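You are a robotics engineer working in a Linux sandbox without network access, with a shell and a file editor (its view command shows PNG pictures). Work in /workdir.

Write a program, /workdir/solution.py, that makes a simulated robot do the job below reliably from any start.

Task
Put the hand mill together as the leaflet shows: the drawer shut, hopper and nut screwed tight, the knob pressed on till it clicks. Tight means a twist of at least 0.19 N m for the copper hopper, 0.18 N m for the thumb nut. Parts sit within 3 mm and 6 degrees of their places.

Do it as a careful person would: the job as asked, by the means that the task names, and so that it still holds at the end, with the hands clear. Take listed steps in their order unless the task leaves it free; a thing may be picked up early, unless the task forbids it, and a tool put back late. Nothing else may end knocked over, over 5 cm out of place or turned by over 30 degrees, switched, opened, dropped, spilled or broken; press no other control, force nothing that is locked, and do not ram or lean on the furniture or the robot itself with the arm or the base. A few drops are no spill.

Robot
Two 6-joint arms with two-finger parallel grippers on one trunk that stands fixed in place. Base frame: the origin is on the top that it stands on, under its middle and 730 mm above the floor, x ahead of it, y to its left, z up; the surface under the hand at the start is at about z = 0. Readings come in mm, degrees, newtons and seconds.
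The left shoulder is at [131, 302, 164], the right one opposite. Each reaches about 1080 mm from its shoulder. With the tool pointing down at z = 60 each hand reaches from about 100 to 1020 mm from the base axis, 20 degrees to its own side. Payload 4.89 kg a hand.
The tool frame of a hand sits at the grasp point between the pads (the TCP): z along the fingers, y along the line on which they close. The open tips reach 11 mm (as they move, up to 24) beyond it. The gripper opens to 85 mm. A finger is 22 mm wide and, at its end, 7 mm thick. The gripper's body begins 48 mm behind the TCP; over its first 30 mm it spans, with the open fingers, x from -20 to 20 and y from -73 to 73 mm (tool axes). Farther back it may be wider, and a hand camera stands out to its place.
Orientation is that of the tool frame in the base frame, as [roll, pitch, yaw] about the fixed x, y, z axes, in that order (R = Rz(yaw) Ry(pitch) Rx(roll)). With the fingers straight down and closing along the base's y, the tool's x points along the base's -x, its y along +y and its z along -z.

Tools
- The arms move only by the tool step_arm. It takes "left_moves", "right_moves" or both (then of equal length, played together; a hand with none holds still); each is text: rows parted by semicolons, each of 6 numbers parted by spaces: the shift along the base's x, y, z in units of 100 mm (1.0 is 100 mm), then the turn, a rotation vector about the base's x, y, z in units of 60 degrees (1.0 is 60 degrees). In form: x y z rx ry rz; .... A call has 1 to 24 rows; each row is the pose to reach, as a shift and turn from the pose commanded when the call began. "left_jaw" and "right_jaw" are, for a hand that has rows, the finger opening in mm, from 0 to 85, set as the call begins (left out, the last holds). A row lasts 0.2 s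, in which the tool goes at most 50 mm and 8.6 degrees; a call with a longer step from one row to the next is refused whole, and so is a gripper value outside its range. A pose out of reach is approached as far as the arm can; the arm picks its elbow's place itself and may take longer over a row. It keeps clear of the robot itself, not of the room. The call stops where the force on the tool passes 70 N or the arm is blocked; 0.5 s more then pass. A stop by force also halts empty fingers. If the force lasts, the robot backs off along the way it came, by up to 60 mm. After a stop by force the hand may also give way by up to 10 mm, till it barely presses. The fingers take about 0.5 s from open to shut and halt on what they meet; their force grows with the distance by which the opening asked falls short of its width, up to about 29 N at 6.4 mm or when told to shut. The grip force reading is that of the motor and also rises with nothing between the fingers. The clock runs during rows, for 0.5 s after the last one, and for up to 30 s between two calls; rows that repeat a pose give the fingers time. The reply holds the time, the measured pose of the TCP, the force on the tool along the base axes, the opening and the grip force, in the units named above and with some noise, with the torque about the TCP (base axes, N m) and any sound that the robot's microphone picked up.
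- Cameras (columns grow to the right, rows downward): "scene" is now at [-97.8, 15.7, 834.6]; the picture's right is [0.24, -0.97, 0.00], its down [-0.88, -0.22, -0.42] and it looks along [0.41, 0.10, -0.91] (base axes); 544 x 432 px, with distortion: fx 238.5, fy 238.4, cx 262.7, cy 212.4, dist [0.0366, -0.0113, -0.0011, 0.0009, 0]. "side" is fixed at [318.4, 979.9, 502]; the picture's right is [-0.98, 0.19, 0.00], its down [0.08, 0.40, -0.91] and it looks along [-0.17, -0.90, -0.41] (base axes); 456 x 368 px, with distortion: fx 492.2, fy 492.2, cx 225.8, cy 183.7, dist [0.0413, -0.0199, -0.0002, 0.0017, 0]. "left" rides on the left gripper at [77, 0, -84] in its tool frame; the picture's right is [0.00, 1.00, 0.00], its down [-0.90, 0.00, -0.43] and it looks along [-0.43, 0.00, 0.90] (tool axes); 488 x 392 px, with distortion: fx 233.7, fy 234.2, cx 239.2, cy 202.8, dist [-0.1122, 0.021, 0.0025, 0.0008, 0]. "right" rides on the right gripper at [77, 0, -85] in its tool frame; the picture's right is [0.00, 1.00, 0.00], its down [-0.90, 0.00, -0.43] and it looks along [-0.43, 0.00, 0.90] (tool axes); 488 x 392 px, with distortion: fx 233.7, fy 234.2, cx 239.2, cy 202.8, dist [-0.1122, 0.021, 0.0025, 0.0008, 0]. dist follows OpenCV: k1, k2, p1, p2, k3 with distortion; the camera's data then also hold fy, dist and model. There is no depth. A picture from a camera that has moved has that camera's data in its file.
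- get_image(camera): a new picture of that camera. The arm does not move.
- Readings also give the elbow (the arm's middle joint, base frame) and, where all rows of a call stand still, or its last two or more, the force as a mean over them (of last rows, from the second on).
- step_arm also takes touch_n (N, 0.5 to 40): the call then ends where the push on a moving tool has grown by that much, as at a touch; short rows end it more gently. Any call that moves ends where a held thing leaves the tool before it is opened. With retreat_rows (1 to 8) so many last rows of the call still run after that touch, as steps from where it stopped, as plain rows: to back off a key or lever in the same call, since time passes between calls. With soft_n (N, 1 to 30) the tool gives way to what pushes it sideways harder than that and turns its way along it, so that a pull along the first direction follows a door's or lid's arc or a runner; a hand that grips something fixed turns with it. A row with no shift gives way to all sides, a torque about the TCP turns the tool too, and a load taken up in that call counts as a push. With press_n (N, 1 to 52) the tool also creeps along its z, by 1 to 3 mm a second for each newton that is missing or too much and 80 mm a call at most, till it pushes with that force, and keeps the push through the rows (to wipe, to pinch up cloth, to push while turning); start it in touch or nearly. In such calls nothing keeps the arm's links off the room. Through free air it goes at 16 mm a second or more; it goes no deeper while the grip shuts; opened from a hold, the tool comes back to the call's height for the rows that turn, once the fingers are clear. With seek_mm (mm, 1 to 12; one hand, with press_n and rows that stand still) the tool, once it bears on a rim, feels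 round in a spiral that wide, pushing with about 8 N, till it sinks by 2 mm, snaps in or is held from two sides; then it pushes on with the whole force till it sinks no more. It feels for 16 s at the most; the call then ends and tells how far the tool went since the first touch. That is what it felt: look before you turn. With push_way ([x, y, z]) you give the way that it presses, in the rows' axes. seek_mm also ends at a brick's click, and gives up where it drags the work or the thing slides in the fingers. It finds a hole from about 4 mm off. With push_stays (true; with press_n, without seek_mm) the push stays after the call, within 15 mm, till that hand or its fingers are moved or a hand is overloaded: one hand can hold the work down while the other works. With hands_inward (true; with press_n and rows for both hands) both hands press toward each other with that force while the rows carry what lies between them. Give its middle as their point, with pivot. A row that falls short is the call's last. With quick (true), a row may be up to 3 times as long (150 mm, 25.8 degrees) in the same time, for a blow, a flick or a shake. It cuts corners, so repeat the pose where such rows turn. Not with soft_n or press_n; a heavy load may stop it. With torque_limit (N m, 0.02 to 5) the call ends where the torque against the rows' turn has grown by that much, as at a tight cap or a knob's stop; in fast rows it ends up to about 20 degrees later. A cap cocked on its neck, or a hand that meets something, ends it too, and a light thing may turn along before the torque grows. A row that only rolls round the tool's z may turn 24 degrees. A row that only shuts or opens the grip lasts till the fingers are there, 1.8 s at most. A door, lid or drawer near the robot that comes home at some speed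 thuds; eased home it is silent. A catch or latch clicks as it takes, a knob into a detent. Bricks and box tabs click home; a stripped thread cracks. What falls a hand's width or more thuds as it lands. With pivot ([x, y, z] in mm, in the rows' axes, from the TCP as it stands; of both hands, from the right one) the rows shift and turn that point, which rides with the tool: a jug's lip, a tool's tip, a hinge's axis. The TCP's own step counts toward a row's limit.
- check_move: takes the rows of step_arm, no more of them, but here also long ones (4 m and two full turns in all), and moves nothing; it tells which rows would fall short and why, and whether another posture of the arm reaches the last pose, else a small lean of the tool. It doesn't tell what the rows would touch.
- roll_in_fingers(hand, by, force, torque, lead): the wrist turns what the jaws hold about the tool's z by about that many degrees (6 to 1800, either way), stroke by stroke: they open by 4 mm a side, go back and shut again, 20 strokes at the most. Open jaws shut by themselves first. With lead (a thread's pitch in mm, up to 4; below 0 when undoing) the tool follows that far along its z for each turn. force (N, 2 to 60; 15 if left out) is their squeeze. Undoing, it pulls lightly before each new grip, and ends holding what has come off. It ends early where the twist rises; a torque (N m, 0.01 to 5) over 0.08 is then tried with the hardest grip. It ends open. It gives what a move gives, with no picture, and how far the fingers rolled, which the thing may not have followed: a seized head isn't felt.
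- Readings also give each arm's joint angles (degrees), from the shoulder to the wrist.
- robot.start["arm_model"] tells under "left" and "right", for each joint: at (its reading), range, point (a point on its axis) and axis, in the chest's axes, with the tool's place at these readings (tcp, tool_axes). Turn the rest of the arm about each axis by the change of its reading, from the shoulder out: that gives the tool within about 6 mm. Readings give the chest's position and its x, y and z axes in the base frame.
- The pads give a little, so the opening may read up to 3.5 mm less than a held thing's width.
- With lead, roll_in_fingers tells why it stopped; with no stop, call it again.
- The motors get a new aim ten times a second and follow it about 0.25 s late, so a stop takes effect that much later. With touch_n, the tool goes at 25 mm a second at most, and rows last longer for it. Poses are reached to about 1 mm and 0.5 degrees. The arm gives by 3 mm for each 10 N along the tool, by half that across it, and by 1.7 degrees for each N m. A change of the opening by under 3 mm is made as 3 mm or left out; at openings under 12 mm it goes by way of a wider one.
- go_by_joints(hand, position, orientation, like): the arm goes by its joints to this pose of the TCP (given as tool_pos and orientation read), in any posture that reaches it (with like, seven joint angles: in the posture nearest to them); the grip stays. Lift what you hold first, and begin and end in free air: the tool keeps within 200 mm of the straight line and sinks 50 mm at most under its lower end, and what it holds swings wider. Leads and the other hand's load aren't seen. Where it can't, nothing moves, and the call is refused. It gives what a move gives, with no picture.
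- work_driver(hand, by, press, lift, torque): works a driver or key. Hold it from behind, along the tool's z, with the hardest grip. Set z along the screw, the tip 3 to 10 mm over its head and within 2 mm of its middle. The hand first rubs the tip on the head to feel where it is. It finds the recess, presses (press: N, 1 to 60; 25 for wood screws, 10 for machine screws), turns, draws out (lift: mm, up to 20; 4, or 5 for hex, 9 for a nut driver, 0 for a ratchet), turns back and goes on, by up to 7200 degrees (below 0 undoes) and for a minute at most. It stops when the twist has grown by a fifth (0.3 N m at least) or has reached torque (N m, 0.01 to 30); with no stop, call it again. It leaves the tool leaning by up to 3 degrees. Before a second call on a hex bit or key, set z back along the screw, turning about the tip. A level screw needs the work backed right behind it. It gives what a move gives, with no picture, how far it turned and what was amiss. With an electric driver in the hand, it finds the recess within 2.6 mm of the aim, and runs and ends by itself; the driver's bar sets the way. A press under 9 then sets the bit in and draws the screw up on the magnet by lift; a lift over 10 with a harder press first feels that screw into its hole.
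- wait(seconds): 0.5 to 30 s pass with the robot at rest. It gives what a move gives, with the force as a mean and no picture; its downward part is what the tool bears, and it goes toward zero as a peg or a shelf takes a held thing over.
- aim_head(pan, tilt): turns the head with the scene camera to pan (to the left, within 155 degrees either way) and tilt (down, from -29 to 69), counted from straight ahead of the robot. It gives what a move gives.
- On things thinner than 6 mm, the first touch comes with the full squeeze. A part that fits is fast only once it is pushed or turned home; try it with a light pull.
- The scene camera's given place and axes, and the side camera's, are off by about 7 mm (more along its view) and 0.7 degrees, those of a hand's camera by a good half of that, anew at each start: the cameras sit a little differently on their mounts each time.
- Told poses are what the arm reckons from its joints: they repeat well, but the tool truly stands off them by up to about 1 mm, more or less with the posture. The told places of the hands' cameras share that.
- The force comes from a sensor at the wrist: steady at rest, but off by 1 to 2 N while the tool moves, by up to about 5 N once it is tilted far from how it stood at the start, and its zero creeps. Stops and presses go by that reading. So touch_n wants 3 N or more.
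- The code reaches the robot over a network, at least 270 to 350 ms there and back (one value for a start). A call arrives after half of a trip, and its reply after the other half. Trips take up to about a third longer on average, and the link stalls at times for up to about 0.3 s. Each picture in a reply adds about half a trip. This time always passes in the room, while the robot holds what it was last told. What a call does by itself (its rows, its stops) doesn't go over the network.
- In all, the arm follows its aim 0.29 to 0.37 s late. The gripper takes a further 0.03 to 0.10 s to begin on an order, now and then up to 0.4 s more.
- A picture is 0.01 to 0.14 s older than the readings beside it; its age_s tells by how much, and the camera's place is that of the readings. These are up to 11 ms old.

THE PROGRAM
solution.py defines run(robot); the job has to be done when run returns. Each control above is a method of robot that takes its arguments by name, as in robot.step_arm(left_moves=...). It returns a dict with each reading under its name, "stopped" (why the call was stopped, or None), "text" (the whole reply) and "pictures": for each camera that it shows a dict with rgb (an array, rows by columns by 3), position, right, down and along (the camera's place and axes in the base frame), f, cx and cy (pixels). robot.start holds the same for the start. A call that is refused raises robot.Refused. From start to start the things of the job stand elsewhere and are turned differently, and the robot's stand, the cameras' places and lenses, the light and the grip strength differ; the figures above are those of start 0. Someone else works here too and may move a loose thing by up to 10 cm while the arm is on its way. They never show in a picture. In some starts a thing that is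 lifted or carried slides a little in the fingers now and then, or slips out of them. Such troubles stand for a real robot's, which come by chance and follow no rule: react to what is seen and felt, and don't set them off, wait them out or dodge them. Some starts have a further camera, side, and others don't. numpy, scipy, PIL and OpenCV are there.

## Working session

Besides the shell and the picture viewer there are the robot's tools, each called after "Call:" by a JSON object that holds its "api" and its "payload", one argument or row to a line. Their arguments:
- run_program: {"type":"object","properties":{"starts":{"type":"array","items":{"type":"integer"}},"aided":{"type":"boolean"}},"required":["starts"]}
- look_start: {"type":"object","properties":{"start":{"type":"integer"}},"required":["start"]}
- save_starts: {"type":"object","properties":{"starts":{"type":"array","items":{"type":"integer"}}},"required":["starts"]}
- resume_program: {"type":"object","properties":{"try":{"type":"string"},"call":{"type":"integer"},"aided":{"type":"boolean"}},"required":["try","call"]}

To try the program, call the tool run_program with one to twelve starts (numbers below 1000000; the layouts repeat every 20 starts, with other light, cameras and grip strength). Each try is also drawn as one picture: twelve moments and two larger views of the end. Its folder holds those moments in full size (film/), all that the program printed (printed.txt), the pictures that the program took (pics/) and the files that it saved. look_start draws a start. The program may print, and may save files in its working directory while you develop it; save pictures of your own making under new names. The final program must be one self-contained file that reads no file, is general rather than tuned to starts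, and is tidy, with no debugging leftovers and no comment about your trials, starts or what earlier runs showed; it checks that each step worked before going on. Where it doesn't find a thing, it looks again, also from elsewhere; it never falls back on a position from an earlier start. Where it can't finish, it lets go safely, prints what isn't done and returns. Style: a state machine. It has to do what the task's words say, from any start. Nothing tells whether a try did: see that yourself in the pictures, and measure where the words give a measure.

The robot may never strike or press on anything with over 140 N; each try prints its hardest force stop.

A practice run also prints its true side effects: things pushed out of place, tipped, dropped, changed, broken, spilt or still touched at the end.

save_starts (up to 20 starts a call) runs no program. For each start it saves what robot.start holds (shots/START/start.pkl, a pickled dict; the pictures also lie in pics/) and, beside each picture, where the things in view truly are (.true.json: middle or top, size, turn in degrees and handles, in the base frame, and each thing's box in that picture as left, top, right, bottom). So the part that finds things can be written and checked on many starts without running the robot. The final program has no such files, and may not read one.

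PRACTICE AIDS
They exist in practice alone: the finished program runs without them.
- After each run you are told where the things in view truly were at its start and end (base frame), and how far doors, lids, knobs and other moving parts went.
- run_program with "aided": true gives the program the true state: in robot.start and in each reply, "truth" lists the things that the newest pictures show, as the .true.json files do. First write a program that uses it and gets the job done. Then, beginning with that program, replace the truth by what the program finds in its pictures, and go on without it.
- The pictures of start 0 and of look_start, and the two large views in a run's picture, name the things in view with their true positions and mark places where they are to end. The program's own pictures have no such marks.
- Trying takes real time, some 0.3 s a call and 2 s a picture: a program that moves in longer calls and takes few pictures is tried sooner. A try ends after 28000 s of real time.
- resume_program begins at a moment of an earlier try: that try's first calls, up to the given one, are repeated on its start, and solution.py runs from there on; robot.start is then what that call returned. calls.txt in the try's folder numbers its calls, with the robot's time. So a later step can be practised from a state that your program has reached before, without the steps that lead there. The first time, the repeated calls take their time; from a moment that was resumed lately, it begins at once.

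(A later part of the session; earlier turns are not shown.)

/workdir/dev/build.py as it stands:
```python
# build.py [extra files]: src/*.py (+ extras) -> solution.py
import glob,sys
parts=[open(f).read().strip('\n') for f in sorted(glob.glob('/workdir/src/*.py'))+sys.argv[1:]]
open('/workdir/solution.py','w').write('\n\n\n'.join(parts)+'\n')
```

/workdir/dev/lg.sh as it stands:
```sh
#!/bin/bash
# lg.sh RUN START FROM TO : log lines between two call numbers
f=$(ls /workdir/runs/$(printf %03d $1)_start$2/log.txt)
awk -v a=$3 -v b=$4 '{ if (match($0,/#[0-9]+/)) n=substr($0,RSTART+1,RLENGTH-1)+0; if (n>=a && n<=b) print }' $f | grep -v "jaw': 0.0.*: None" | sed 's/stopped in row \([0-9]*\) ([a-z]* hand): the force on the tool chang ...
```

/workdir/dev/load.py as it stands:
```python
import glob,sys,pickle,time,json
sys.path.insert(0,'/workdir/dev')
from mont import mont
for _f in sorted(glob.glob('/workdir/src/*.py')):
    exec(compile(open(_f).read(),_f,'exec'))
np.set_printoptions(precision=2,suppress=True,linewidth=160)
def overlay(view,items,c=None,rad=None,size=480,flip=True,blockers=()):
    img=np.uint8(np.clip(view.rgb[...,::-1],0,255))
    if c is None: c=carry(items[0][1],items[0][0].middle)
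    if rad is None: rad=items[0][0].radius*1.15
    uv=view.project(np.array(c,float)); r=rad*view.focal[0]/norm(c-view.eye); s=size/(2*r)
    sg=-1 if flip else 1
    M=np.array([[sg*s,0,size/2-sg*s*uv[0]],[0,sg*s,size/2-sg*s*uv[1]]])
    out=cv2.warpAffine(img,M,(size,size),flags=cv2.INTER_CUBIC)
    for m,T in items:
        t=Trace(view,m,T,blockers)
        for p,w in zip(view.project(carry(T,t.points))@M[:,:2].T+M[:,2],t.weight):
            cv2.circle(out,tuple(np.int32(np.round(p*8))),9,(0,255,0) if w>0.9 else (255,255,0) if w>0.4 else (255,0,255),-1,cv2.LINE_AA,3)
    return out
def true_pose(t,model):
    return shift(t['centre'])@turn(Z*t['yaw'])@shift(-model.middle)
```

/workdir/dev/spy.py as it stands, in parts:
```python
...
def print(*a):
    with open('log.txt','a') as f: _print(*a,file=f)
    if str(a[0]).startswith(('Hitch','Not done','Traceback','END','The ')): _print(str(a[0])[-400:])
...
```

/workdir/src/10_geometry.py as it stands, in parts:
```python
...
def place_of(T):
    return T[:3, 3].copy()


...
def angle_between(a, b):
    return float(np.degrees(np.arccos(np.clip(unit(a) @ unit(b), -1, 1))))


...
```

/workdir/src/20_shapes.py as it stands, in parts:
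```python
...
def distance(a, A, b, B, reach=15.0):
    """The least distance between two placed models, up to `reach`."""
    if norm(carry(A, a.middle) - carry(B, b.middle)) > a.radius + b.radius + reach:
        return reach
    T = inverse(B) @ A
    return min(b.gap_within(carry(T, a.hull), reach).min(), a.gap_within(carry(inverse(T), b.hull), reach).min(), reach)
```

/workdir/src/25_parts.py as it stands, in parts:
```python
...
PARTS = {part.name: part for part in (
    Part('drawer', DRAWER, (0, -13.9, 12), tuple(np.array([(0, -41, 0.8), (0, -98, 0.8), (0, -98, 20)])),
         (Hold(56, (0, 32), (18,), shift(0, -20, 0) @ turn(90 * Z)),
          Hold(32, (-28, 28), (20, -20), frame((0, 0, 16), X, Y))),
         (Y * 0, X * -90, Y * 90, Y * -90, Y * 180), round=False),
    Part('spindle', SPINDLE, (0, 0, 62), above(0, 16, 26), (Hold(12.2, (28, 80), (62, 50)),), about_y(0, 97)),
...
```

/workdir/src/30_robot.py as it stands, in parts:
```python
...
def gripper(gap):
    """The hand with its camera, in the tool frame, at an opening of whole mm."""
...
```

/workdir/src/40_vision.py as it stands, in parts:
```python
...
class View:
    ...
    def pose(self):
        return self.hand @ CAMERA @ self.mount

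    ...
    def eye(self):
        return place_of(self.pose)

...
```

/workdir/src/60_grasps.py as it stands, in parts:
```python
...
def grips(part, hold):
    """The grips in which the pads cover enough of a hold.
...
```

```bash
cd /workdir; for d in runs/046_* runs/041_*; do echo $d; grep -A4 "plan ('brush'" $d/log.txt | grep -E "plan|gap|refit" | tail -4 | cut -c1-170; done; sed -n 1,158p src/30_robot.py
```

```text
runs/046_start10
    plan ('brush', 'right', 'lean', 30, 'open', 35.8, '')
    #413 refit brush True err [0.0, -0.5, -1.6] tilt 0/0 sc 0.63
      #418 step_arm right {'right_jaw': 0.0} at [301.2, -320.9, 68.6] F [-0.8, -0.2, -0.3]: None | gap 14.0 grip 32.0
    #419 take True gap 14.0
runs/046_start13
      #357 step_arm right {'right_jaw': 0.0} at [240.5, -318.1, 71.2] F [0.3, -1.4, 2.9]: None | gap 18.1 grip 42.4
    plan ('brush', 'right', 'lean', 10, 'open', 35.8, 'aside')
    #368 refit brush True err [0.1, -0.3, -1.6] tilt 0/0 sc 0.70
      #373 step_arm right {'right_jaw': 0.0} at [239.9, -315.5, 72.2] F [0.1, -2.0, 1.0]: None | gap 18.4 grip 42.3
runs/046_start14
runs/046_start15
    plan ('brush', 'right', 'lean', 30, 'open', 35.8, '')
    #419 refit brush True err [-0.2, 0.1, -1.6] tilt 0/0 sc 0.71
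      #424 step_arm right {'right_jaw': 0.0} at [201.1, -214.3, 68.2] F [1.5, 0.0, -0.2]: None | gap 14.1 grip 39.0
    #425 take True gap 14.1
runs/046_start16
runs/046_start17
runs/046_start18
      #362 step_arm right {'right_jaw': 0.0} at [246.0, -364.2, 72.1] F [0.9, 0.5, 0.3]: None | gap 18.5 grip 22.8
    plan ('brush', 'right', 'lean', 10, 'open', 35.8, 'aside')
    #396 refit brush True err [0.0, -0.5, -1.6] tilt 0/0 sc 0.63
      #401 step_arm right {'right_jaw': 0.0} at [241.7, -366.2, 71.8] F [0.4, 0.4, 0.3]: None | gap 18.5 grip 22.8
runs/046_start29
    plan ('brush', 'right', 'lean', 30, 'open', 35.8, '')
    #412 refit brush True err [-0.2, 0.3, -1.6] tilt 0/0 sc 0.60
      #417 step_arm right {'right_jaw': 0.0} at [250.7, -214.3, 68.5] F [1.7, 1.5, 1.1]: None | gap 14.0 grip 30.6
    #418 take True gap 14.0
runs/046_start40
    plan ('brush', 'right', 'lean', 30, 'open', 35.8, '')
    #482 refit brush True err [-0.3, -0.2, -1.6] tilt 0/0 sc 0.70
      #487 step_arm right {'right_jaw': 0.0} at [244.0, -159.6, 67.8] F [0.8, 1.5, 1.5]: None | gap 14.1 grip 38.4
    #488 take True gap 14.1
runs/046_start42
    plan ('brush', 'right', 'lean', 30, 'open', 35.8, '')
    #479 refit brush True err [-0.2, 0.2, -1.6] tilt 0/0 sc 0.66
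      #484 step_arm right {'right_jaw': 0.0} at [301.5, -319.7, 68.3] F [-0.7, -0.8, -0.9]: None | gap 14.1 grip 25.8
    #485 take True gap 14.1
runs/046_start45
    plan ('brush', 'right', 'lean', 20, 'open', 35.8, '')
    #605 refit brush True err [-0.1, 0.3, -1.6] tilt 0/0 sc 0.69
      #610 step_arm right {'right_jaw': 0.0} at [201.1, -310.3, 71.0] F [1.1, -0.7, 0.8]: None | gap 14.1 grip 40.6
    #611 take True gap 14.1
runs/046_start7
    plan ('brush', 'right', 'lean', 30, 'open', 35.8, '')
    #487 refit brush True err [-0.8, -0.6, -1.6] tilt 0/0 sc 0.67
      #492 step_arm right {'right_jaw': 0.0} at [194.7, -207.8, 69.4] F [-0.2, 1.2, -1.3]: None | gap 14.0 grip 31.5
    #493 take True gap 14.0
runs/041_start0
runs/041_start1
    plan ('brush', 'right', 'lean', 30, 'open', 35.8, '')
    #462 refit brush True err [-0.7, 0.1, -1.6] tilt 0/0 sc 0.65
      #467 step_arm right {'right_jaw': 0.0} at [300.3, -320.1, 67.9] F [-0.4, 0.0, 0.1]: None | gap 14.1 grip 30.4
    #468 take True gap 14.1
runs/041_start10
runs/041_start11
    plan ('brush', 'right', 'lean', 30, 'open', 35.8, '')
    #445 refit brush True err [-0.4, -0.3, -1.6] tilt 0/0 sc 0.69
      #450 step_arm right {'right_jaw': 0.0} at [299.0, -163.2, 67.7] F [-0.9, -0.8, -1.2]: None | gap 14.0 grip 38.2
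    #451 take True gap 14.0
runs/041_start12
    plan ('brush', 'right', 'lean', 30, 'open', 35.8, '')
    #437 refit brush True err [-0.4, 0.9, -1.6] tilt 0/0 sc 0.66
      #440 step_arm right {'right_jaw': 0.0} at [247.0, -289.2, 68.0] F [0.4, 0.0, 0.6]: None | gap 14.0 grip 22.7
    #441 take True gap 14.0
runs/041_start13
runs/041_start2
    plan ('brush', 'right', 'lean', 30, 'open', 35.8, '')
    #494 refit brush True err [0.4, 0.3, -1.6] tilt 0/0 sc 0.65
      #499 step_arm right {'right_jaw': 0.0} at [301.0, -319.6, 68.3] F [0.8, -0.4, -2.1]: None | gap 14.0 grip 29.6
    #500 take True gap 14.0
runs/041_start3
    plan ('brush', 'right', 'lean', 30, 'open', 35.8, '')
    #515 refit brush True err [0.2, 0.7, -1.6] tilt 0/0 sc 0.66
      #520 step_arm right {'right_jaw': 0.0} at [250.6, -161.3, 68.2] F [0.1, 2.1, 0.8]: None | gap 13.7 grip 32.8
    #521 take True gap 13.7
runs/041_start4
    plan ('brush', 'right', 'lean', 30, 'open', 35.8, '')
    #534 refit brush True err [-0.0, 0.9, -1.6] tilt 0/0 sc 0.53
      #539 step_arm right {'right_jaw': 0.0} at [292.0, -257.4, 67.8] F [0.7, 0.4, -1.2]: None | gap 14.0 grip 24.8
    #540 take True gap 14.0
runs/041_start5
    plan ('brush', 'right', 'lean', 30, 'open', 35.8, '')
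    #487 refit brush True err [-0.1, -0.3, -1.6] tilt 0/0 sc 0.67
      #492 step_arm right {'right_jaw': 0.0} at [203.3, -314.4, 70.4] F [0.8, 0.5, 2.6]: None | gap 14.0 grip 27.1
    #493 take True gap 14.0
runs/041_start6
    plan ('brush', 'right', 'lean', 30, 'open', 35.8, '')
    #463 refit brush True err [0.0, -0.1, -1.6] tilt 0/0 sc 0.70
      #468 step_arm right {'right_jaw': 0.0} at [301.1, -215.6, 67.3] F [-0.5, 0.9, -0.9]: None | gap 13.9 grip 25.8
    #469 take True gap 13.9
runs/041_start8
    plan ('brush', 'right', 'lean', 30, 'open', 35.8, '')
    #440 refit brush True err [0.5, 0.6, -1.6] tilt 0/0 sc 0.65
      #445 step_arm right {'right_jaw': 0.0} at [239.9, -255.4, 67.8] F [-0.9, 0.1, 0.0]: None | gap 13.9 grip 26.7
    #446 take True gap 13.9
# ======================================================================================
# The robot's own shape: grippers, arms and the head's pole.
# ======================================================================================

CAMERA = frame((76.8, 0, -84.7), (-0.4302, 0, 0.9027), Y)   # a hand's camera in its tool frame, as designed
PAD_LENGTH = 37.5
PAD_SIDES = Model(*(Box(PAPER, (10.95, 11), ys, (-26.5, 7.7)) for ys in ((-49.3, -44), (44, 49.3))))   # when open


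def fingertip(gap):
    """How far the fingertips reach beyond the TCP at this opening."""
    return np.sqrt(57.5 ** 2 - (gap / 2 - 5.5) ** 2) - 33.5


def link(a, b, half_width, half_depth):
    """A bar of the finger linkage between two (y, z) points."""
    a, b = np.r_[0, a], np.r_[0, b]
    return Box(BLACK, (-half_width, half_width), (-half_depth, half_depth),
               (-half_depth, norm(b - a) + half_depth), frame(a, b - a, X))


@functools.lru_cache(64)
def gripper(gap):
    """The hand with its camera, in the tool frame, at an opening of whole mm."""
    tip, half = fingertip(gap), gap / 2
    swing = np.arcsin((half - 5.5) / 57.5)
    knuckle = np.array([30.6, -83.5]) + 31.7 * np.array([np.cos(0.58 - swing), np.sin(0.58 - swing)])
    solids = [rod(BLACK, 38, -142, -94), Box(BLACK, (-20, 20), (-42, 42), (-96, -70)),
              Box(BLACK, (-20, 20), (-22, 22), (-70, -52)), Box(BLACK, (66, 98), (-14, 14), (-110, -78)),
              Box(BLACK, (30, 70), (-8, 8), (-124, -96)), Box(BLACK, (-56, -26), (-22, 22), (-118, -78))]
    for side in (-1, 1):
        flip = np.array([side, 1])
        inner, outer = (half + 7.5, tip - 44.5) * flip, (half + 25.5, tip - 51) * flip
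        solids += [Box(BLACK, (-11, 11), sorted((side * half, side * (half + 7.5))), (tip - PAD_LENGTH, tip)),
                   link((13.2, -77.5) * flip, inner, 19.5, 6), link(knuckle * flip, outer, 14, 6),
                   link((30.6, -83.5) * flip, knuckle * flip, 14, 6),
                   link((half + 11, tip - 38) * flip, outer, 13.5, 5),
                   link((half + 8.5, tip - 8) * flip, (half + 11.5, tip - 38) * flip, 8.5, 3.5)]
    return Model(*solids)


POLE = Model(rod(BLACK, 47, 0, 42), Box(BLACK, (-45, 45), (-30, 30), (42, 80)), Box(BLACK, (-90, 80), (-25, 25), (80, 112)),
             Box(BLACK, (-20, 20), (-16, 16), (108, 760)), Box(BLACK, (-190, -30), (-34, 34), (150, 760)),
             Box(BLACK, (-170, 40), (-90, 90), (760, 900)))

FOOT = Model(rod(BLACK, 76, 0, 100))

HAND_BALLS = np.array([(0, 0, -120, 42), (0, 0, -80, 44), (84, 0, -95, 26), (52, 0, -112, 24), (-48, 0, -91, 30)]
                      + [(0, side * y, z, r) for side in (-1, 1) for y, z, r in
                         ((52, -82, 24), (52, -48, 28), (20, -45, 26), (44, -18, 19), (44, 6, 17),
                          (16, -14, 19), (16, 12, 17))], float)


class Balls:
    """A row of balls that can stand in a camera's sight, like a Model."""

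    def __init__(self, middles, radii):
        self.middles, self.radii = middles, radii
        self.middle = middles.mean(0)
        self.radius = (np.linalg.norm(middles - self.middle, axis=1) + radii).max()

    def cast(self, eye, rays):
        ahead = rays @ (self.middles - eye).T
        inside = self.radii ** 2 - ((self.middles - eye) ** 2).sum(1) + ahead ** 2
        depths = np.where((inside > 0) & (ahead > 0), ahead - np.sqrt(abs(inside)), np.inf)
        return depths.min(1), depths.argmin(1)


class Linkage:
    """One arm's kinematics. Postures are its six joint angles; the left arm mirrors the right."""

    # The links as rows of balls: first and last point of the skeleton, radius and number of balls.
    LINKS = [(0, 1, 72, 2), (2, 3, 60, 3), (3, 4, 52, 9), (4, 5, 57, 3), (5, 6, 42, 9), (6, 7, 42, 4),
             (7, 8, 42, 3), (8, 9, 42, 3)]

    def __init__(self, description, chest, side):
        self.side = side
        points = carry(chest, description['point'])[[0, 1, 3, 4, 5, 6]]
        self.base, self.limits = points[0], np.array(description['range'])[[0, 1, 3, 4, 5, 6]]
        across = unit(points[1] - points[0])
        steps = np.diff(points, axis=0)
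        self.offsets = steps[:4] @ across
        self.upper, self.fore = np.linalg.norm(steps[1:3] - np.outer(self.offsets[1:3], across), axis=1)
        self.wrist = norm(steps[4]) / np.sqrt(2)
        self.hand = self.wrist + norm(carry(chest, description['tcp']) - points[5])
        self.owner = np.repeat(np.arange(len(self.LINKS) + 1), [n for *_, n in self.LINKS] + [len(HAND_BALLS)])
        self.radii = np.r_[np.array([r for _, _, r, _ in self.LINKS])[self.owner[:-len(HAND_BALLS)]], HAND_BALLS[:, 3]]
        hand, low = self.owner == 8, np.arange(len(self.owner)) < 8
        margins = np.select([np.outer(hand, self.owner == 0), np.outer(hand, low | (self.owner >= 6)), low], [6, 24, 39], 48)
        self.margins = np.minimum(margins, margins.T)   # between its balls and those of the other arm

    def skeleton(self, postures):
        """For each posture the points along the arm and the tool's pose."""
        pan, lift, elbow, pitch, bend, roll = np.radians(np.atleast_2d(postures)).T[:, :, None]
        ahead = X * np.cos(pan) + Y * np.sin(pan) * self.side
        left = np.cross(Z, ahead)
        across = left * self.side
        upper, fore, wrist = (ahead * np.sin(a) + Z * np.cos(a)
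                              for a in (lift, lift + elbow, lift + elbow - pitch + np.pi / 2))
        z = across * np.cos(bend) + np.cross(left, wrist) * np.sin(bend)
        x = -wrist * np.cos(roll) - np.cross(z, wrist) * np.sin(roll) * self.side
        start = self.base + 0 * ahead
        steps = [across * self.offsets[0], upper * self.upper, across * self.offsets[1], fore * self.fore,
                 across * self.offsets[3], wrist * self.wrist, z * self.wrist]
        points = np.stack([start * (1, 1, 0) + 20 * Z, start - 60 * Z] + list(itertools.accumulate([start] + steps)), 1)
        poses = np.tile(np.eye(4), (len(z), 1, 1))
        poses[:, :3] = np.stack([x, np.cross(z, x), z, points[:, -2] + z * self.hand], 2)
        return points, poses

    def poses(self, postures):
        return self.skeleton(postures)[1]

    def balls(self, postures):
        """For each posture the middles of the balls that cover the arm, and the tool's pose."""
        points, poses = self.skeleton(postures)
        rows = [points[:, a, None] + np.linspace(0, 1, n)[:, None] * (points[:, b] - points[:, a])[:, None]
                for a, b, _, n in self.LINKS]
        return np.concatenate(rows + [carry_all(poses, HAND_BALLS[:, :3])], 1), poses

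    def posture(self, T):
        """The elbow-up posture for a tool pose; None where there is none away from limits and singularities."""
        x, z = T[:3, 0], T[:3, 2]
        centre, offset = place_of(T) - z * self.hand - self.base, self.offsets.sum()
        if norm(centre[:2]) < offset + 40:
            return None
        pan = bearing(centre) - self.side * np.degrees(np.arcsin(offset / norm(centre[:2])))
        ahead, left = heading(pan), heading(pan + 90)
        wrist = unit(np.cross(z, left))
        u, v = (centre - wrist * self.wrist) @ ahead, (centre - wrist * self.wrist) @ Z
        cosine = (u * u + v * v - self.upper ** 2 - self.fore ** 2) / (2 * self.upper * self.fore)
        if not -1 < cosine < 0.96 or abs(z @ left) > 0.93:
            return None
        elbow = np.arccos(cosine)
        lift = np.arctan2(u, v) - np.arctan2(self.fore * np.sin(elbow), self.upper + self.fore * cosine)
        q = np.degrees([np.radians(pan * self.side), lift, elbow, lift + elbow + np.arctan2(wrist[2], wrist @ ahead),
                        np.arccos(z @ left * self.side), np.arctan2(np.cross(x, wrist) @ z, -x @ wrist) * self.side])
        return q if ((q > self.limits[:, 0] + 3) & (q < self.limits[:, 1] - 3)).all() else None

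    def own_room(self, balls):
        """By how much the arm's far links stay outside the margins of its near ones, for each posture."""
        hand, wrist, near = self.owner == 8, (self.owner >= 5) & (self.owner < 8), self.owner <= 2
        return np.min([ball_gap(balls[:, a], self.radii[a], balls[:, b], self.radii[b], margin)
                       for a, b, margin in ((hand, near, 26), (wrist, near, 50), (hand, self.owner == 4, 20))], axis=0)

    def mutual_room(self, balls, others, hands=True):
        """By how much the arm stays outside the margins of the other one; its hand's are left out unless `hands`."""
        skipped = np.outer(self.owner == 8, self.owner == 8) & (not hands)
        return ball_gap(balls, self.radii, others, self.radii, np.where(skipped, -np.inf, self.margins))


def carry_all(poses, points):
    return points @ poses[:, :3, :3].transpose(0, 2, 1) + poses[:, None, :3, 3]


def ball_gap(a, a_radii, b, b_radii, margins):
    """By how much two sets of balls are farther apart than their margins, for each posture."""
    squares = (a * a).sum(-1)[..., None] + (b * b).sum(-1)[..., None, :] - 2 * a @ np.swapaxes(b, -1, -2)
    return (np.sqrt(np.maximum(squares, 0)) - a_radii[:, None] - b_radii - margins).min((-1, -2))
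```

```bash
cd /workdir; export OMP_NUM_THREADS=1 OPENBLAS_NUM_THREADS=1; python3 dev/build.py >/dev/null; cd dev; cat fake.py | head -40; cat > t39.py <<'E'
from fake import *
import collections
for n,p in PARTS.items():
    for h in p.holds:
        G=grips(p,h); D=np.array([distance(gripper(round(h.width)+1),g.pose,p.model,np.eye(4),reach=3) for g in G])
        print(n,h.width,len(G),np.round(np.percentile(D,[0,5,10,25,50,75,100]),1))
p=PARTS['brush']
for g in grips(p,p.holds[0]):
    l=round(angle_between(g.pose[:3,2],-Z))
    if l<=30 and g.pose[2,0]>=-1e-6 and g.cost<3: print(l,np.round(place_of(g.pose)),round(g.cost,1),round(distance(gripper(15),g.pose,p.model,np.eye(4),reach=3),2))
E
python3 t39.py
```

```text
from load import *
exec(open('/workdir/dev/aid.py').read()); exec(open('/workdir/dev/const9.py').read())
class Fake:
    """kinematic stand-in: jumps to the last row"""
    class Refused(Exception): pass
    def __init__(s,n):
        s.start=pickle.load(open(f'/workdir/shots/{n}/start.pkl','rb'))
        T={}
        for f in glob.glob(f'/workdir/shots/{n}/pics/*.true.json'):
            d=json.load(open(f))
            for t in (d if isinstance(d,list) else d['things']): T[t['name']]=t
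        T.setdefault('blue board',dict(name='blue board',centre=T['hand mill stand']['centre'],yaw=-90))
        s.start['truth']=list(T.values())
        s.own=Rig(s); s.rows=0
    def reply(s): return dict(s.own.readings,stopped=None,text='')
    def step_arm(s,**k):
        for arm in s.own.arms:
            m=k.get(arm.name+'_moves')
            if m:
                s.rows+=m.count(';')+1
                r=np.array(m.split(';')[-1].split(),float); T=turn(r[3:]*60)@arm.pose; T[:3,3]=place_of(arm.pose)+r[:3]*100
                put(arm,T,k.get(arm.name+'_jaw',arm.gap))
        return s.reply()
    def get_image(s,camera): return dict(s.reply(),pictures=s.start['pictures'])
def put(arm,T,gap=85):
    q=arm.linkage.posture(T); r=arm.rig.readings; h=arm.name
    r[h+'_tool_pos']=place_of(T); r[h+'_orientation']=Rotation.from_matrix(T[:3,:3]).as_euler('xyz',degrees=True); r[h+'_joint angles']=np.insert(q,2,0); r[h+'_finger_gap']=gap
drawer 56 648 [-2.1 -2.1 -2.1 -2.1 -1.6  0.6  0.6]
drawer 32 992 [-2.5 -1.8 -1.6 -1.   0.1  0.5  0.5]
spindle 12.2 632 [-1.9  0.4  0.4  0.4  0.4  0.4  0.5]
ring 45 751 [0.6 0.6 0.6 0.6 0.6 0.6 0.6]
hopper 58 759 [-2.6 -0.6  0.7  0.7  0.7  0.7  0.7]
lid 57.6 395 [0.9 0.9 0.9 0.9 0.9 0.9 0.9]
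collar 31.8 400 [0.8 0.8 0.8 0.8 0.8 0.8 0.8]
crank 22 696 [0.6 0.6 0.6 0.6 0.6 0.6 0.6]
crank 13.8 602 [-0.5  0.6  0.6  0.6  0.6  0.6  0.6]
crank 5.2 36 [0.4 0.4 0.4 0.4 0.4 0.6 0.6]
crank 9 1392 [0.4 0.4 0.4 0.4 0.4 0.4 0.4]
nut 26 400 [0.6 0.6 0.6 0.6 0.6 0.6 0.6]
knob 28 400 [0.5 0.5 0.5 0.5 0.5 0.5 0.7]
brush 13.8 808 [-1.6 -1.3 -0.9  0.4  0.6  0.7  0.8]
0 [-0.  0. 56.] 0.0 -0.89
0 [-0.  0. 60.] 0.4 -1.28
0 [-0.  0. 64.] 1.9 -1.57
10 [ 2.  0. 56.] 0.0 -0.8
10 [ 3.  0. 60.] 0.4 -1.16
10 [ 3.  0. 64.] 1.9 -1.57
10 [ 7.  0. 60.] 1.7 -1.07
10 [-1.  0. 61.] 1.7 -0.57
10 [10.  0. 60.] 2.7 -1.07
10 [-4.  0. 63.] 2.7 -1.32
20 [ 4.  0. 55.] 0.0 -1.11
20 [ 5.  0. 59.] 0.4 -0.88
20 [ 7.  0. 63.] 0.8 -1.17
20 [10.  0. 59.] 1.7 -0.73
20 [ 2.  0. 61.] 1.7 -1.32
20 [-0.  0. 63.] 2.7 -1.57
30 [ 6.  0. 54.] 0.0 -0.6
30 [ 8.  0. 58.] 0.4 -0.62
30 [10.  0. 61.] 0.8 -0.63
30 [12.  0. 57.] 1.7 0.43
30 [ 5.  0. 61.] 1.7 -0.93
30 [ 3.  0. 63.] 2.7 -1.57
0 [-0.  0. 48.] 2.0 -0.27
0 [-0.  0. 52.] 2.4 -0.37
0 [-0.  0. 56.] 2.8 -0.89
10 [ 2.  0. 48.] 2.0 -0.26
10 [ 3.  0. 52.] 2.4 -0.38
10 [ 3.  0. 56.] 2.8 -0.96
20 [ 4.  0. 47.] 2.0 -0.2
20 [ 5.  0. 51.] 2.4 -0.46
20 [ 7.  0. 55.] 2.8 -0.91
30 [ 6.  0. 46.] 2.0 -0.12
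30 [ 8.  0. 50.] 2.4 0.01
30 [10.  0. 53.] 2.8 0.23
```

```bash
cd /workdir; export OMP_NUM_THREADS=1 OPENBLAS_NUM_THREADS=1; sed -n 1,201p src/20_shapes.py
```

```text
# ======================================================================================
# Solids. Each gives its edges as seen from an eye, meets rays and tells distances.
# ======================================================================================

class Solid:
    """Base of the primitives: `at` is its pose in the model, `stuff` its material."""

    def __init__(self, stuff, at):
        self.stuff = stuff
        self.at = np.eye(4) if at is None else at
        self.back = inverse(self.at)

    def moved(self, T):
        other = copy.copy(self)
        Solid.__init__(other, self.stuff, T @ self.at)
        return other

    def edges(self, eye, spacing):
        """Points, tangents, outward directions and 'is an outline' of the edges facing the eye."""
        eye = carry(self.back, eye)
        points, tangents, first, second = self.creases(spacing)
        sight = unit(eye - points)
        a, b = (sight * first).sum(1), (sight * second).sum(1)
        outline, sharp = np.minimum(a, b) < 0.02, (first * second).sum(1) < 0.8
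        keep = (np.maximum(a, b) > 0.02) & (outline | sharp)
        found = [(points[keep], tangents[keep], unit(first + second)[keep], outline[keep])]
        points, tangents, outward, outline = map(np.concatenate, zip(*found, *self.limbs(eye, spacing)))
        R = self.at[:3, :3]
        return carry(self.at, points), tangents @ R.T, outward @ R.T, outline

    def limbs(self, eye, spacing):
        return []

    def depth(self, eye, rays):
        """How far each ray goes before it meets the solid; infinite where it misses."""
        with np.errstate(divide='ignore', invalid='ignore'):
            return self.own_depth(carry(self.back, eye), rays @ self.at[:3, :3])

    def gap(self, points):
        """Distance of points from the surface, negative inside."""
        return self.own_gap(carry(self.back, points))


class Box(Solid):
    def __init__(self, stuff, xs, ys, zs, at=None):
        super().__init__(stuff, at)
        self.low, self.high = np.array([xs, ys, zs], float).T
        self.cache = {}

    def creases(self, spacing):
        if spacing not in self.cache:
            rows, ends, axes = [], (self.low, self.high), np.eye(3)
            for k, i, j in itertools.product(range(3), (0, 1), (0, 1)):
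                a, b = (k + 1) % 3, (k + 2) % 3
                length = self.high[k] - self.low[k]
                n = max(1, round(length / spacing))
                start = axes[a] * ends[i][a] + axes[b] * ends[j][b] + axes[k] * self.low[k]
                points = start + np.outer((np.arange(n) + 0.5) / n * length, axes[k])
                rows.append([points] + [np.tile(v, (n, 1)) for v in
                                        (axes[k], axes[a] * (2 * i - 1), axes[b] * (2 * j - 1))])
            self.cache[spacing] = [np.concatenate(column) for column in zip(*rows)]
        return self.cache[spacing]

    def own_depth(self, eye, rays):
        a, b = (self.low - eye) / rays, (self.high - eye) / rays
        enter, leave = np.minimum(a, b).max(1), np.maximum(a, b).min(1)
        return np.where((enter <= leave) & (enter > 0), enter, np.inf)

    def own_gap(self, points):
        out = np.maximum(self.low - points, points - self.high)
        return np.linalg.norm(np.maximum(out, 0), axis=-1) + np.minimum(out.max(-1), 0)


class Lathe(Solid):
    """A solid of revolution about z. Its closed profile of (r, z) runs anticlockwise."""

    def __init__(self, stuff, profile, at=None):
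        super().__init__(stuff, at)
        self.a = np.array(profile, float)
        self.d = np.roll(self.a, -1, 0) - self.a
        self.normal = unit(self.d[:, ::-1] * (1, -1))
        self.real = (self.a[:, 0] > 0) | (self.d[:, 0] != 0)
        self.cache = {}

    def creases(self, spacing):
        if spacing not in self.cache:
            rows = []
            for (r, z), after, before in zip(self.a, self.normal, np.roll(self.normal, 1, 0)):
                if r > 0:
                    n = max(8, round(2 * np.pi * r / spacing))
                    phi = (np.arange(n) + 0.5) * 2 * np.pi / n
                    out = np.column_stack([np.cos(phi), np.sin(phi), np.zeros(n)])
                    rows.append([out * r + Z * z, np.cross(Z, out),
                                 out * before[0] + Z * before[1], out * after[0] + Z * after[1]])
            self.cache[spacing] = [np.concatenate(column) for column in zip(*rows)]
        return self.cache[spacing]

    def limbs(self, eye, spacing):
        reach, phi, found = np.hypot(eye[0], eye[1]) + 1e-9, bearing(eye), []
        for (r, z), (dr, dz), (nr, nz) in zip(self.a, self.d, self.normal):
            cosine = (r * nr - (eye[2] - z) * nz) / (reach * nr) if nr > 0.01 else 1
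            if abs(cosine) < 1:
                n = max(1, round(np.hypot(dr, dz) / spacing))
                s = (np.arange(n)[:, None] + 0.5) / n
                for side in (-1, 1):
                    out = heading(phi + side * np.degrees(np.arccos(cosine)))
                    found.append((out * (r + s * dr) + Z * (z + s * dz), np.tile(unit(out * dr + Z * dz), (n, 1)),
                                  np.tile(out * nr + Z * nz, (n, 1)), np.ones(n, bool)))
        return found

    def own_depth(self, eye, rays):
        (r, z), (dr, dz) = self.a[self.real].T, self.d[self.real].T
        flat, up = dz == 0, rays[:, 2:]
        aa, ab, bb = (rays[:, :2] ** 2).sum(1)[:, None], rays[:, :2] @ eye[:2, None], eye[:2] @ eye[:2]
        t = (z[flat] - eye[2]) / up
        s = (np.sqrt(aa * t * t + 2 * ab * t + bb) - r[flat]) / dr[flat]
        hits = [np.where((s >= 0) & (s <= 1) & (t > 0), t, np.inf)]
        r, z, dr, dz = r[~flat], z[~flat], dr[~flat], dz[~flat]
        c, m = r + dr / dz * (eye[2] - z), dr / dz * up
        A, B = aa - m * m, ab - c * m
        root = np.sqrt(B * B - A * (bb - c * c))
        for t in ((-B - root) / A, (-B + root) / A):
            s = (eye[2] + t * up - z) / dz
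            hits.append(np.where((s >= 0) & (s <= 1) & (t > 0), t, np.inf))
        return np.hstack(hits).min(1)

    def own_gap(self, points):
        a, d = self.a[self.real], self.d[self.real]
        r, z = np.hypot(points[..., :1], points[..., 1:2]) - a[:, 0], points[..., 2:] - a[:, 1]
        s = np.clip((r * d[:, 0] + z * d[:, 1]) / (d ** 2).sum(1), 0, 1)
        distance = np.hypot(r - s * d[:, 0], z - s * d[:, 1]).min(-1)
        crossed = ((z < 0) != (z < d[:, 1])) & ((r * d[:, 1] - z * d[:, 0]) * d[:, 1] < 0)
        return np.where(crossed.sum(-1) % 2 == 1, -distance, distance)


def rod(stuff, radius, z0, z1, at=None):
    return Lathe(stuff, [(0, z0), (radius, z0), (radius, z1), (0, z1)], at)


def tube(stuff, inner, outer, z0, z1, at=None):
    return Lathe(stuff, [(inner, z0), (outer, z0), (outer, z1), (inner, z1)], at)


class Model:
    """A rigid thing made of solids."""

    def __init__(self, *solids):
        self.solids = solids
        self.stuffs = np.array([s.stuff for s in solids] + [BACKDROP])
        creases = [carry(s.at, s.creases(3)[0]) for s in solids]
        self.main_stuff = max(zip(map(len, creases), (s.stuff for s in solids)))[1]
        self.hull = np.concatenate(creases)
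        self.low, self.high = self.hull.min(0), self.hull.max(0)
        self.middle = (self.low + self.high) / 2
        self.radius = np.linalg.norm(self.hull - self.middle, axis=1).max()

    def gap_within(self, points, reach):
        """Like gap, but only exact up to `reach`, which makes it quick."""
        gaps = np.maximum(self.low - points, points - self.high).max(-1)
        near = gaps < reach
        if near.any():
            gaps[near] = self.gap(points[near])
        return gaps

    def cast(self, eye, rays):
        """Depth of each ray, and the number of the solid that it meets (-1 for none)."""
        depths = np.array([s.depth(eye, rays) for s in self.solids])
        nearest = depths.min(0)
        return nearest, np.where(np.isfinite(nearest), depths.argmin(0), -1)

    def gap(self, points):
        return np.min([s.gap(points) for s in self.solids], axis=0)

    def contour(self, eye, spacing):
        """Visible edge points with tangents, outward directions, weights and both sides' stuffs."""
        points, tangents, outward, outline = map(np.concatenate, zip(*(s.edges(eye, spacing) for s in self.solids)))
        sight = points - eye
        distance = np.linalg.norm(sight, axis=1)
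        across = unit(np.cross(sight, tangents))
        across *= np.where((across * outward).sum(1) < 0, -1, 1)[:, None]
        (inner, own), (outer, behind) = (self.cast(eye, unit(sight + side * 0.25 * across)) for side in (-1, 1))
        seen = (own >= 0) & (inner > distance - np.where(outline, 15, 3.5)) & (outer > distance - 1.5)
        step = outer > inner + 2.5
        inside, outside = self.stuffs[own], self.stuffs[behind]
        unlike = (inside != outside).any(1)
        kept = seen & np.where(outline, step | unlike, ~step & (unlike | (self.gap(points + 0.3 * outward) > 0.1)))
        weight = np.where(unlike, 1.0, np.where(outline, 0.5, 0.2))
        return [a[kept] for a in (points, tangents, across, weight, inside, outside)]


def joined(*placed):
    """One model from (model, pose) pairs."""
    return Model(*(solid.moved(T) for model, T in placed for solid in model.solids))


def distance(a, A, b, B, reach=15.0):
    """The least distance between two placed models, up to `reach`."""
    if norm(carry(A, a.middle) - carry(B, b.middle)) > a.radius + b.radius + reach:
        return reach
    T = inverse(B) @ A
    return min(b.gap_within(carry(T, a.hull), reach).min(), a.gap_within(carry(inverse(T), b.hull), reach).min(), reach)
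```

```bash
cd /workdir; dev/lg.sh 46 17 95 215 200 | head -90
```

```text
    #96 take True gap 56.0
[SET drawer] #96 t 222 cpu 30
      #97 step_arm left {} at [332.4, 62.2, 151.0] F [0.3, 0.5, -0.2]: stopped in row 5 (left hand): the held thing left the tool; the comman | stopped in row 5 (left hand): the held thing left the to
Hitch: the drawer slipped out of the fingers
[RECOVER drawer] #97 t 224 cpu 31
[FIND drawer] #97 t 224 cpu 31
    search {'drawer': 0.68}
    #103 note drawer [295.1, 104.6, 29.4] err [-1.9, -0.4, -0.6] tilt 0/0 yaw 0.0 sc 0.68 0.48 0.47
[TAKE drawer] #103 t 237 cpu 33
    plan ('drawer', 'left', 'lean', 0, 'open', 78, '')
    #105 refit drawer True err [-1.6, -0.4, -0.6] tilt 0/0 yaw 0.1 sc 0.66
    #111 take True gap 56.0
[SET drawer] #111 t 256 cpu 34
    #117 load drawer moved [0.1, 0.2] err [-0.7, 0.3, 0.3] tilt 0/1 yaw -0.2 sc 0.54 0.54
    #117 mill left True [390.4, -14.2] -7.4 err [-0.6, 1.0, -0.2] tilt 0/0 yaw -0.4 sc 0.49
    bring spin 0.0 lean 0 gap 56.0
      #127 step_arm left {'touch_n': 4} at [379.7, -98.8, 57.8] F [0.0, 1.0, -0.1]: touch r14| 
    #127 feel short 10.4
      #128 step_arm left {'press_n': 10, 'seek_mm': 3, 'push_way': [(0.12943323945159252), (0.991588138548322), (3.916713073917173e-06)]} at [379.8, -70.5, 58.7] F [-1.5, -6.4, 0.0]: None | left joint
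    #129 feel short -2.1
    #129 note drawer [380.2, -69.4, 42.6] seated off 38.9
[CHECK drawer] #131 t 312 cpu 34
    #132 mill left True [389.1, -10.1] -8.0 err [-1.0, 0.0, -0.2] tilt 0/0 yaw -0.0 sc 0.57
    #132 note drawer [380.6, -69.6, 41.7] seated off 42.9 err [-0.4, 0.4, -0.3] tilt 0/0 yaw -0.8 sc 0.30 0.13 0.13
Done: put the drawer in
[SHUT drawer] #132 t 312 cpu 35
    #135 mill right True [389.5, -8.6] -7.7 err [-0.5, 1.5, -0.2] tilt 0/0 yaw 0.3 sc 0.74
    #135 note drawer [381.0, -68.2, 41.7] seated off 42.9 err [0.0, 1.8, -0.3] tilt 0/0 yaw -0.7 sc 0.00 0.37 0.44
      #141 step_arm right {'touch_n': 8} at [377.1, -96.2, 62.5] F [-0.4, -2.2, -0.3]: touch r7| 
    #141 feel short 1.0
    #142 note drawer [387.2, -25.7, 41.4] seated off 0.0
    #144 mill right True [389.3, -9.6] -7.8 err [-0.8, 0.6, -0.2] tilt 0/0 yaw 0.2 sc 0.80
    #144 note drawer [386.8, -26.7, 41.3] seated off 0.1 err [-0.2, 1.3, -0.7] tilt 0/0 yaw 0.1 sc 0.36 0.36 0.36
Done: shut the drawer
[TAKE spindle] #144 t 338 cpu 35
    plan ('spindle', 'right', 'lean', 0, 'open', 34.2, '')
    #146 refit spindle True err [0.6, -0.2, -0.0] tilt 0/0 sc 0.54
    #152 take True gap 12.8
[SET spindle] #152 t 354 cpu 36
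      #154 step_arm right {'touch_n': 6} at [389.6, -9.4, 180.1] F [-0.4, -0.5, -1.4]: touch r2| 
Hitch: the right hand met something: touch r2; the commanded pose now lies on the row's line, as far along as the tool got
[RECOVER spindle] #154 t 358 cpu 37
    #160 load spindle moved [0.0, 0.0] err [3.9, 2.3, 19.7] tilt 0/18 sc 0.23 0.28
    bring spin None lean 0 gap 12.8
      #161 step_arm right {'touch_n': 6} at [358.2, -192.1, 106.7] F [-0.1, -0.2, 0.2]: touch r3| 
Hitch: the right hand met something: touch r3; the commanded pose now lies on the row's line, as far along as the tool got
[RECOVER spindle] #161 t 368 cpu 37
    #167 load spindle moved [0.0, 0.1] err [0.2, 5.0, 19.0] tilt 0/19 sc 0.23 0.32
    bring spin None lean 0 gap 12.8
      #168 step_arm right {'touch_n': 6} at [269.3, 132.2, 106.6] F [-0.1, -0.5, 0.1]: touch r3| 
Hitch: the right hand met something: touch r3; the commanded pose now lies on the row's line, as far along as the tool got
[RECOVER spindle] #168 t 379 cpu 37
    #175 load spindle moved [0.0, 0.2] err [2.6, -4.4, 19.0] tilt 1/20 sc 0.26 0.33
    bring spin None lean 1 gap 12.8
      #176 step_arm right {'touch_n': 6} at [357.8, -192.3, 106.1] F [-0.5, -0.9, -1.1]: touch r3| 
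Hitch: the right hand met something: touch r3; the commanded pose now lies on the row's line, as far along as the tool got
[RECOVER spindle] #176 t 393 cpu 38
    #182 load spindle moved [6.9, 6.7] err [-0.6, -1.1, 18.9] tilt 6/21 sc 0.24 0.39
    #188 load spindle moved [0.0, 0.2] err [-0.0, 0.3, 19.1] tilt 0/27 sc 0.40 0.43
    bring spin None lean 7 gap 12.8
      #189 step_arm right {'touch_n': 6} at [278.2, 136.1, 103.7] F [-0.1, -0.2, -1.6]: touch r4| 
Hitch: the right hand met something: touch r4; the commanded pose now lies on the row's line, as far along as the tool got
[RECOVER spindle] #189 t 413 cpu 39
    #195 load spindle moved [0.0, 0.1] err [0.5, -0.1, 18.6] tilt 0/30 sc 0.37 0.38
    bring spin None lean 7 gap 12.8
      #196 step_arm right {'touch_n': 6} at [365.7, -197.2, 102.5] F [0.0, -0.4, -1.7]: touch r4| 
Hitch: the right hand met something: touch r4; the commanded pose now lies on the row's line, as far along as the tool got
[RECOVER spindle] #196 t 425 cpu 39
    #203 load spindle moved [0.0, 0.2] err [-0.4, 1.0, 18.8] tilt 1/27 sc 0.40 0.41
    bring spin None lean 7 gap 12.8
      #204 step_arm right {'touch_n': 6} at [262.1, 136.0, 103.6] F [-0.7, -0.6, -0.9]: touch r4| 
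Hitch: the right hand met something: touch r4; the commanded pose now lies on the row's line, as far along as the tool got
[RECOVER spindle] #204 t 441 cpu 40
    #209 load spindle moved [0.0, 0.0] err [1.8, -2.1, 19.8] tilt 0/15 sc 0.34 0.39
    bring spin None lean 7 gap 12.8
      #210 step_arm right {'touch_n': 6} at [353.6, -183.8, 106.2] F [-0.7, -0.3, 1.0]: touch r3| 
Hitch: the right hand met something: touch r3; the commanded pose now lies on the row's line, as far along as the tool got
[RECOVER spindle] #210 t 451 cpu 40
    #215 load spindle moved [0.0, 0.1] err [-0.7, 3.3, 20.0] tilt 0/16 sc 0.35 0.41
    bring spin None lean 7 gap 12.8
```

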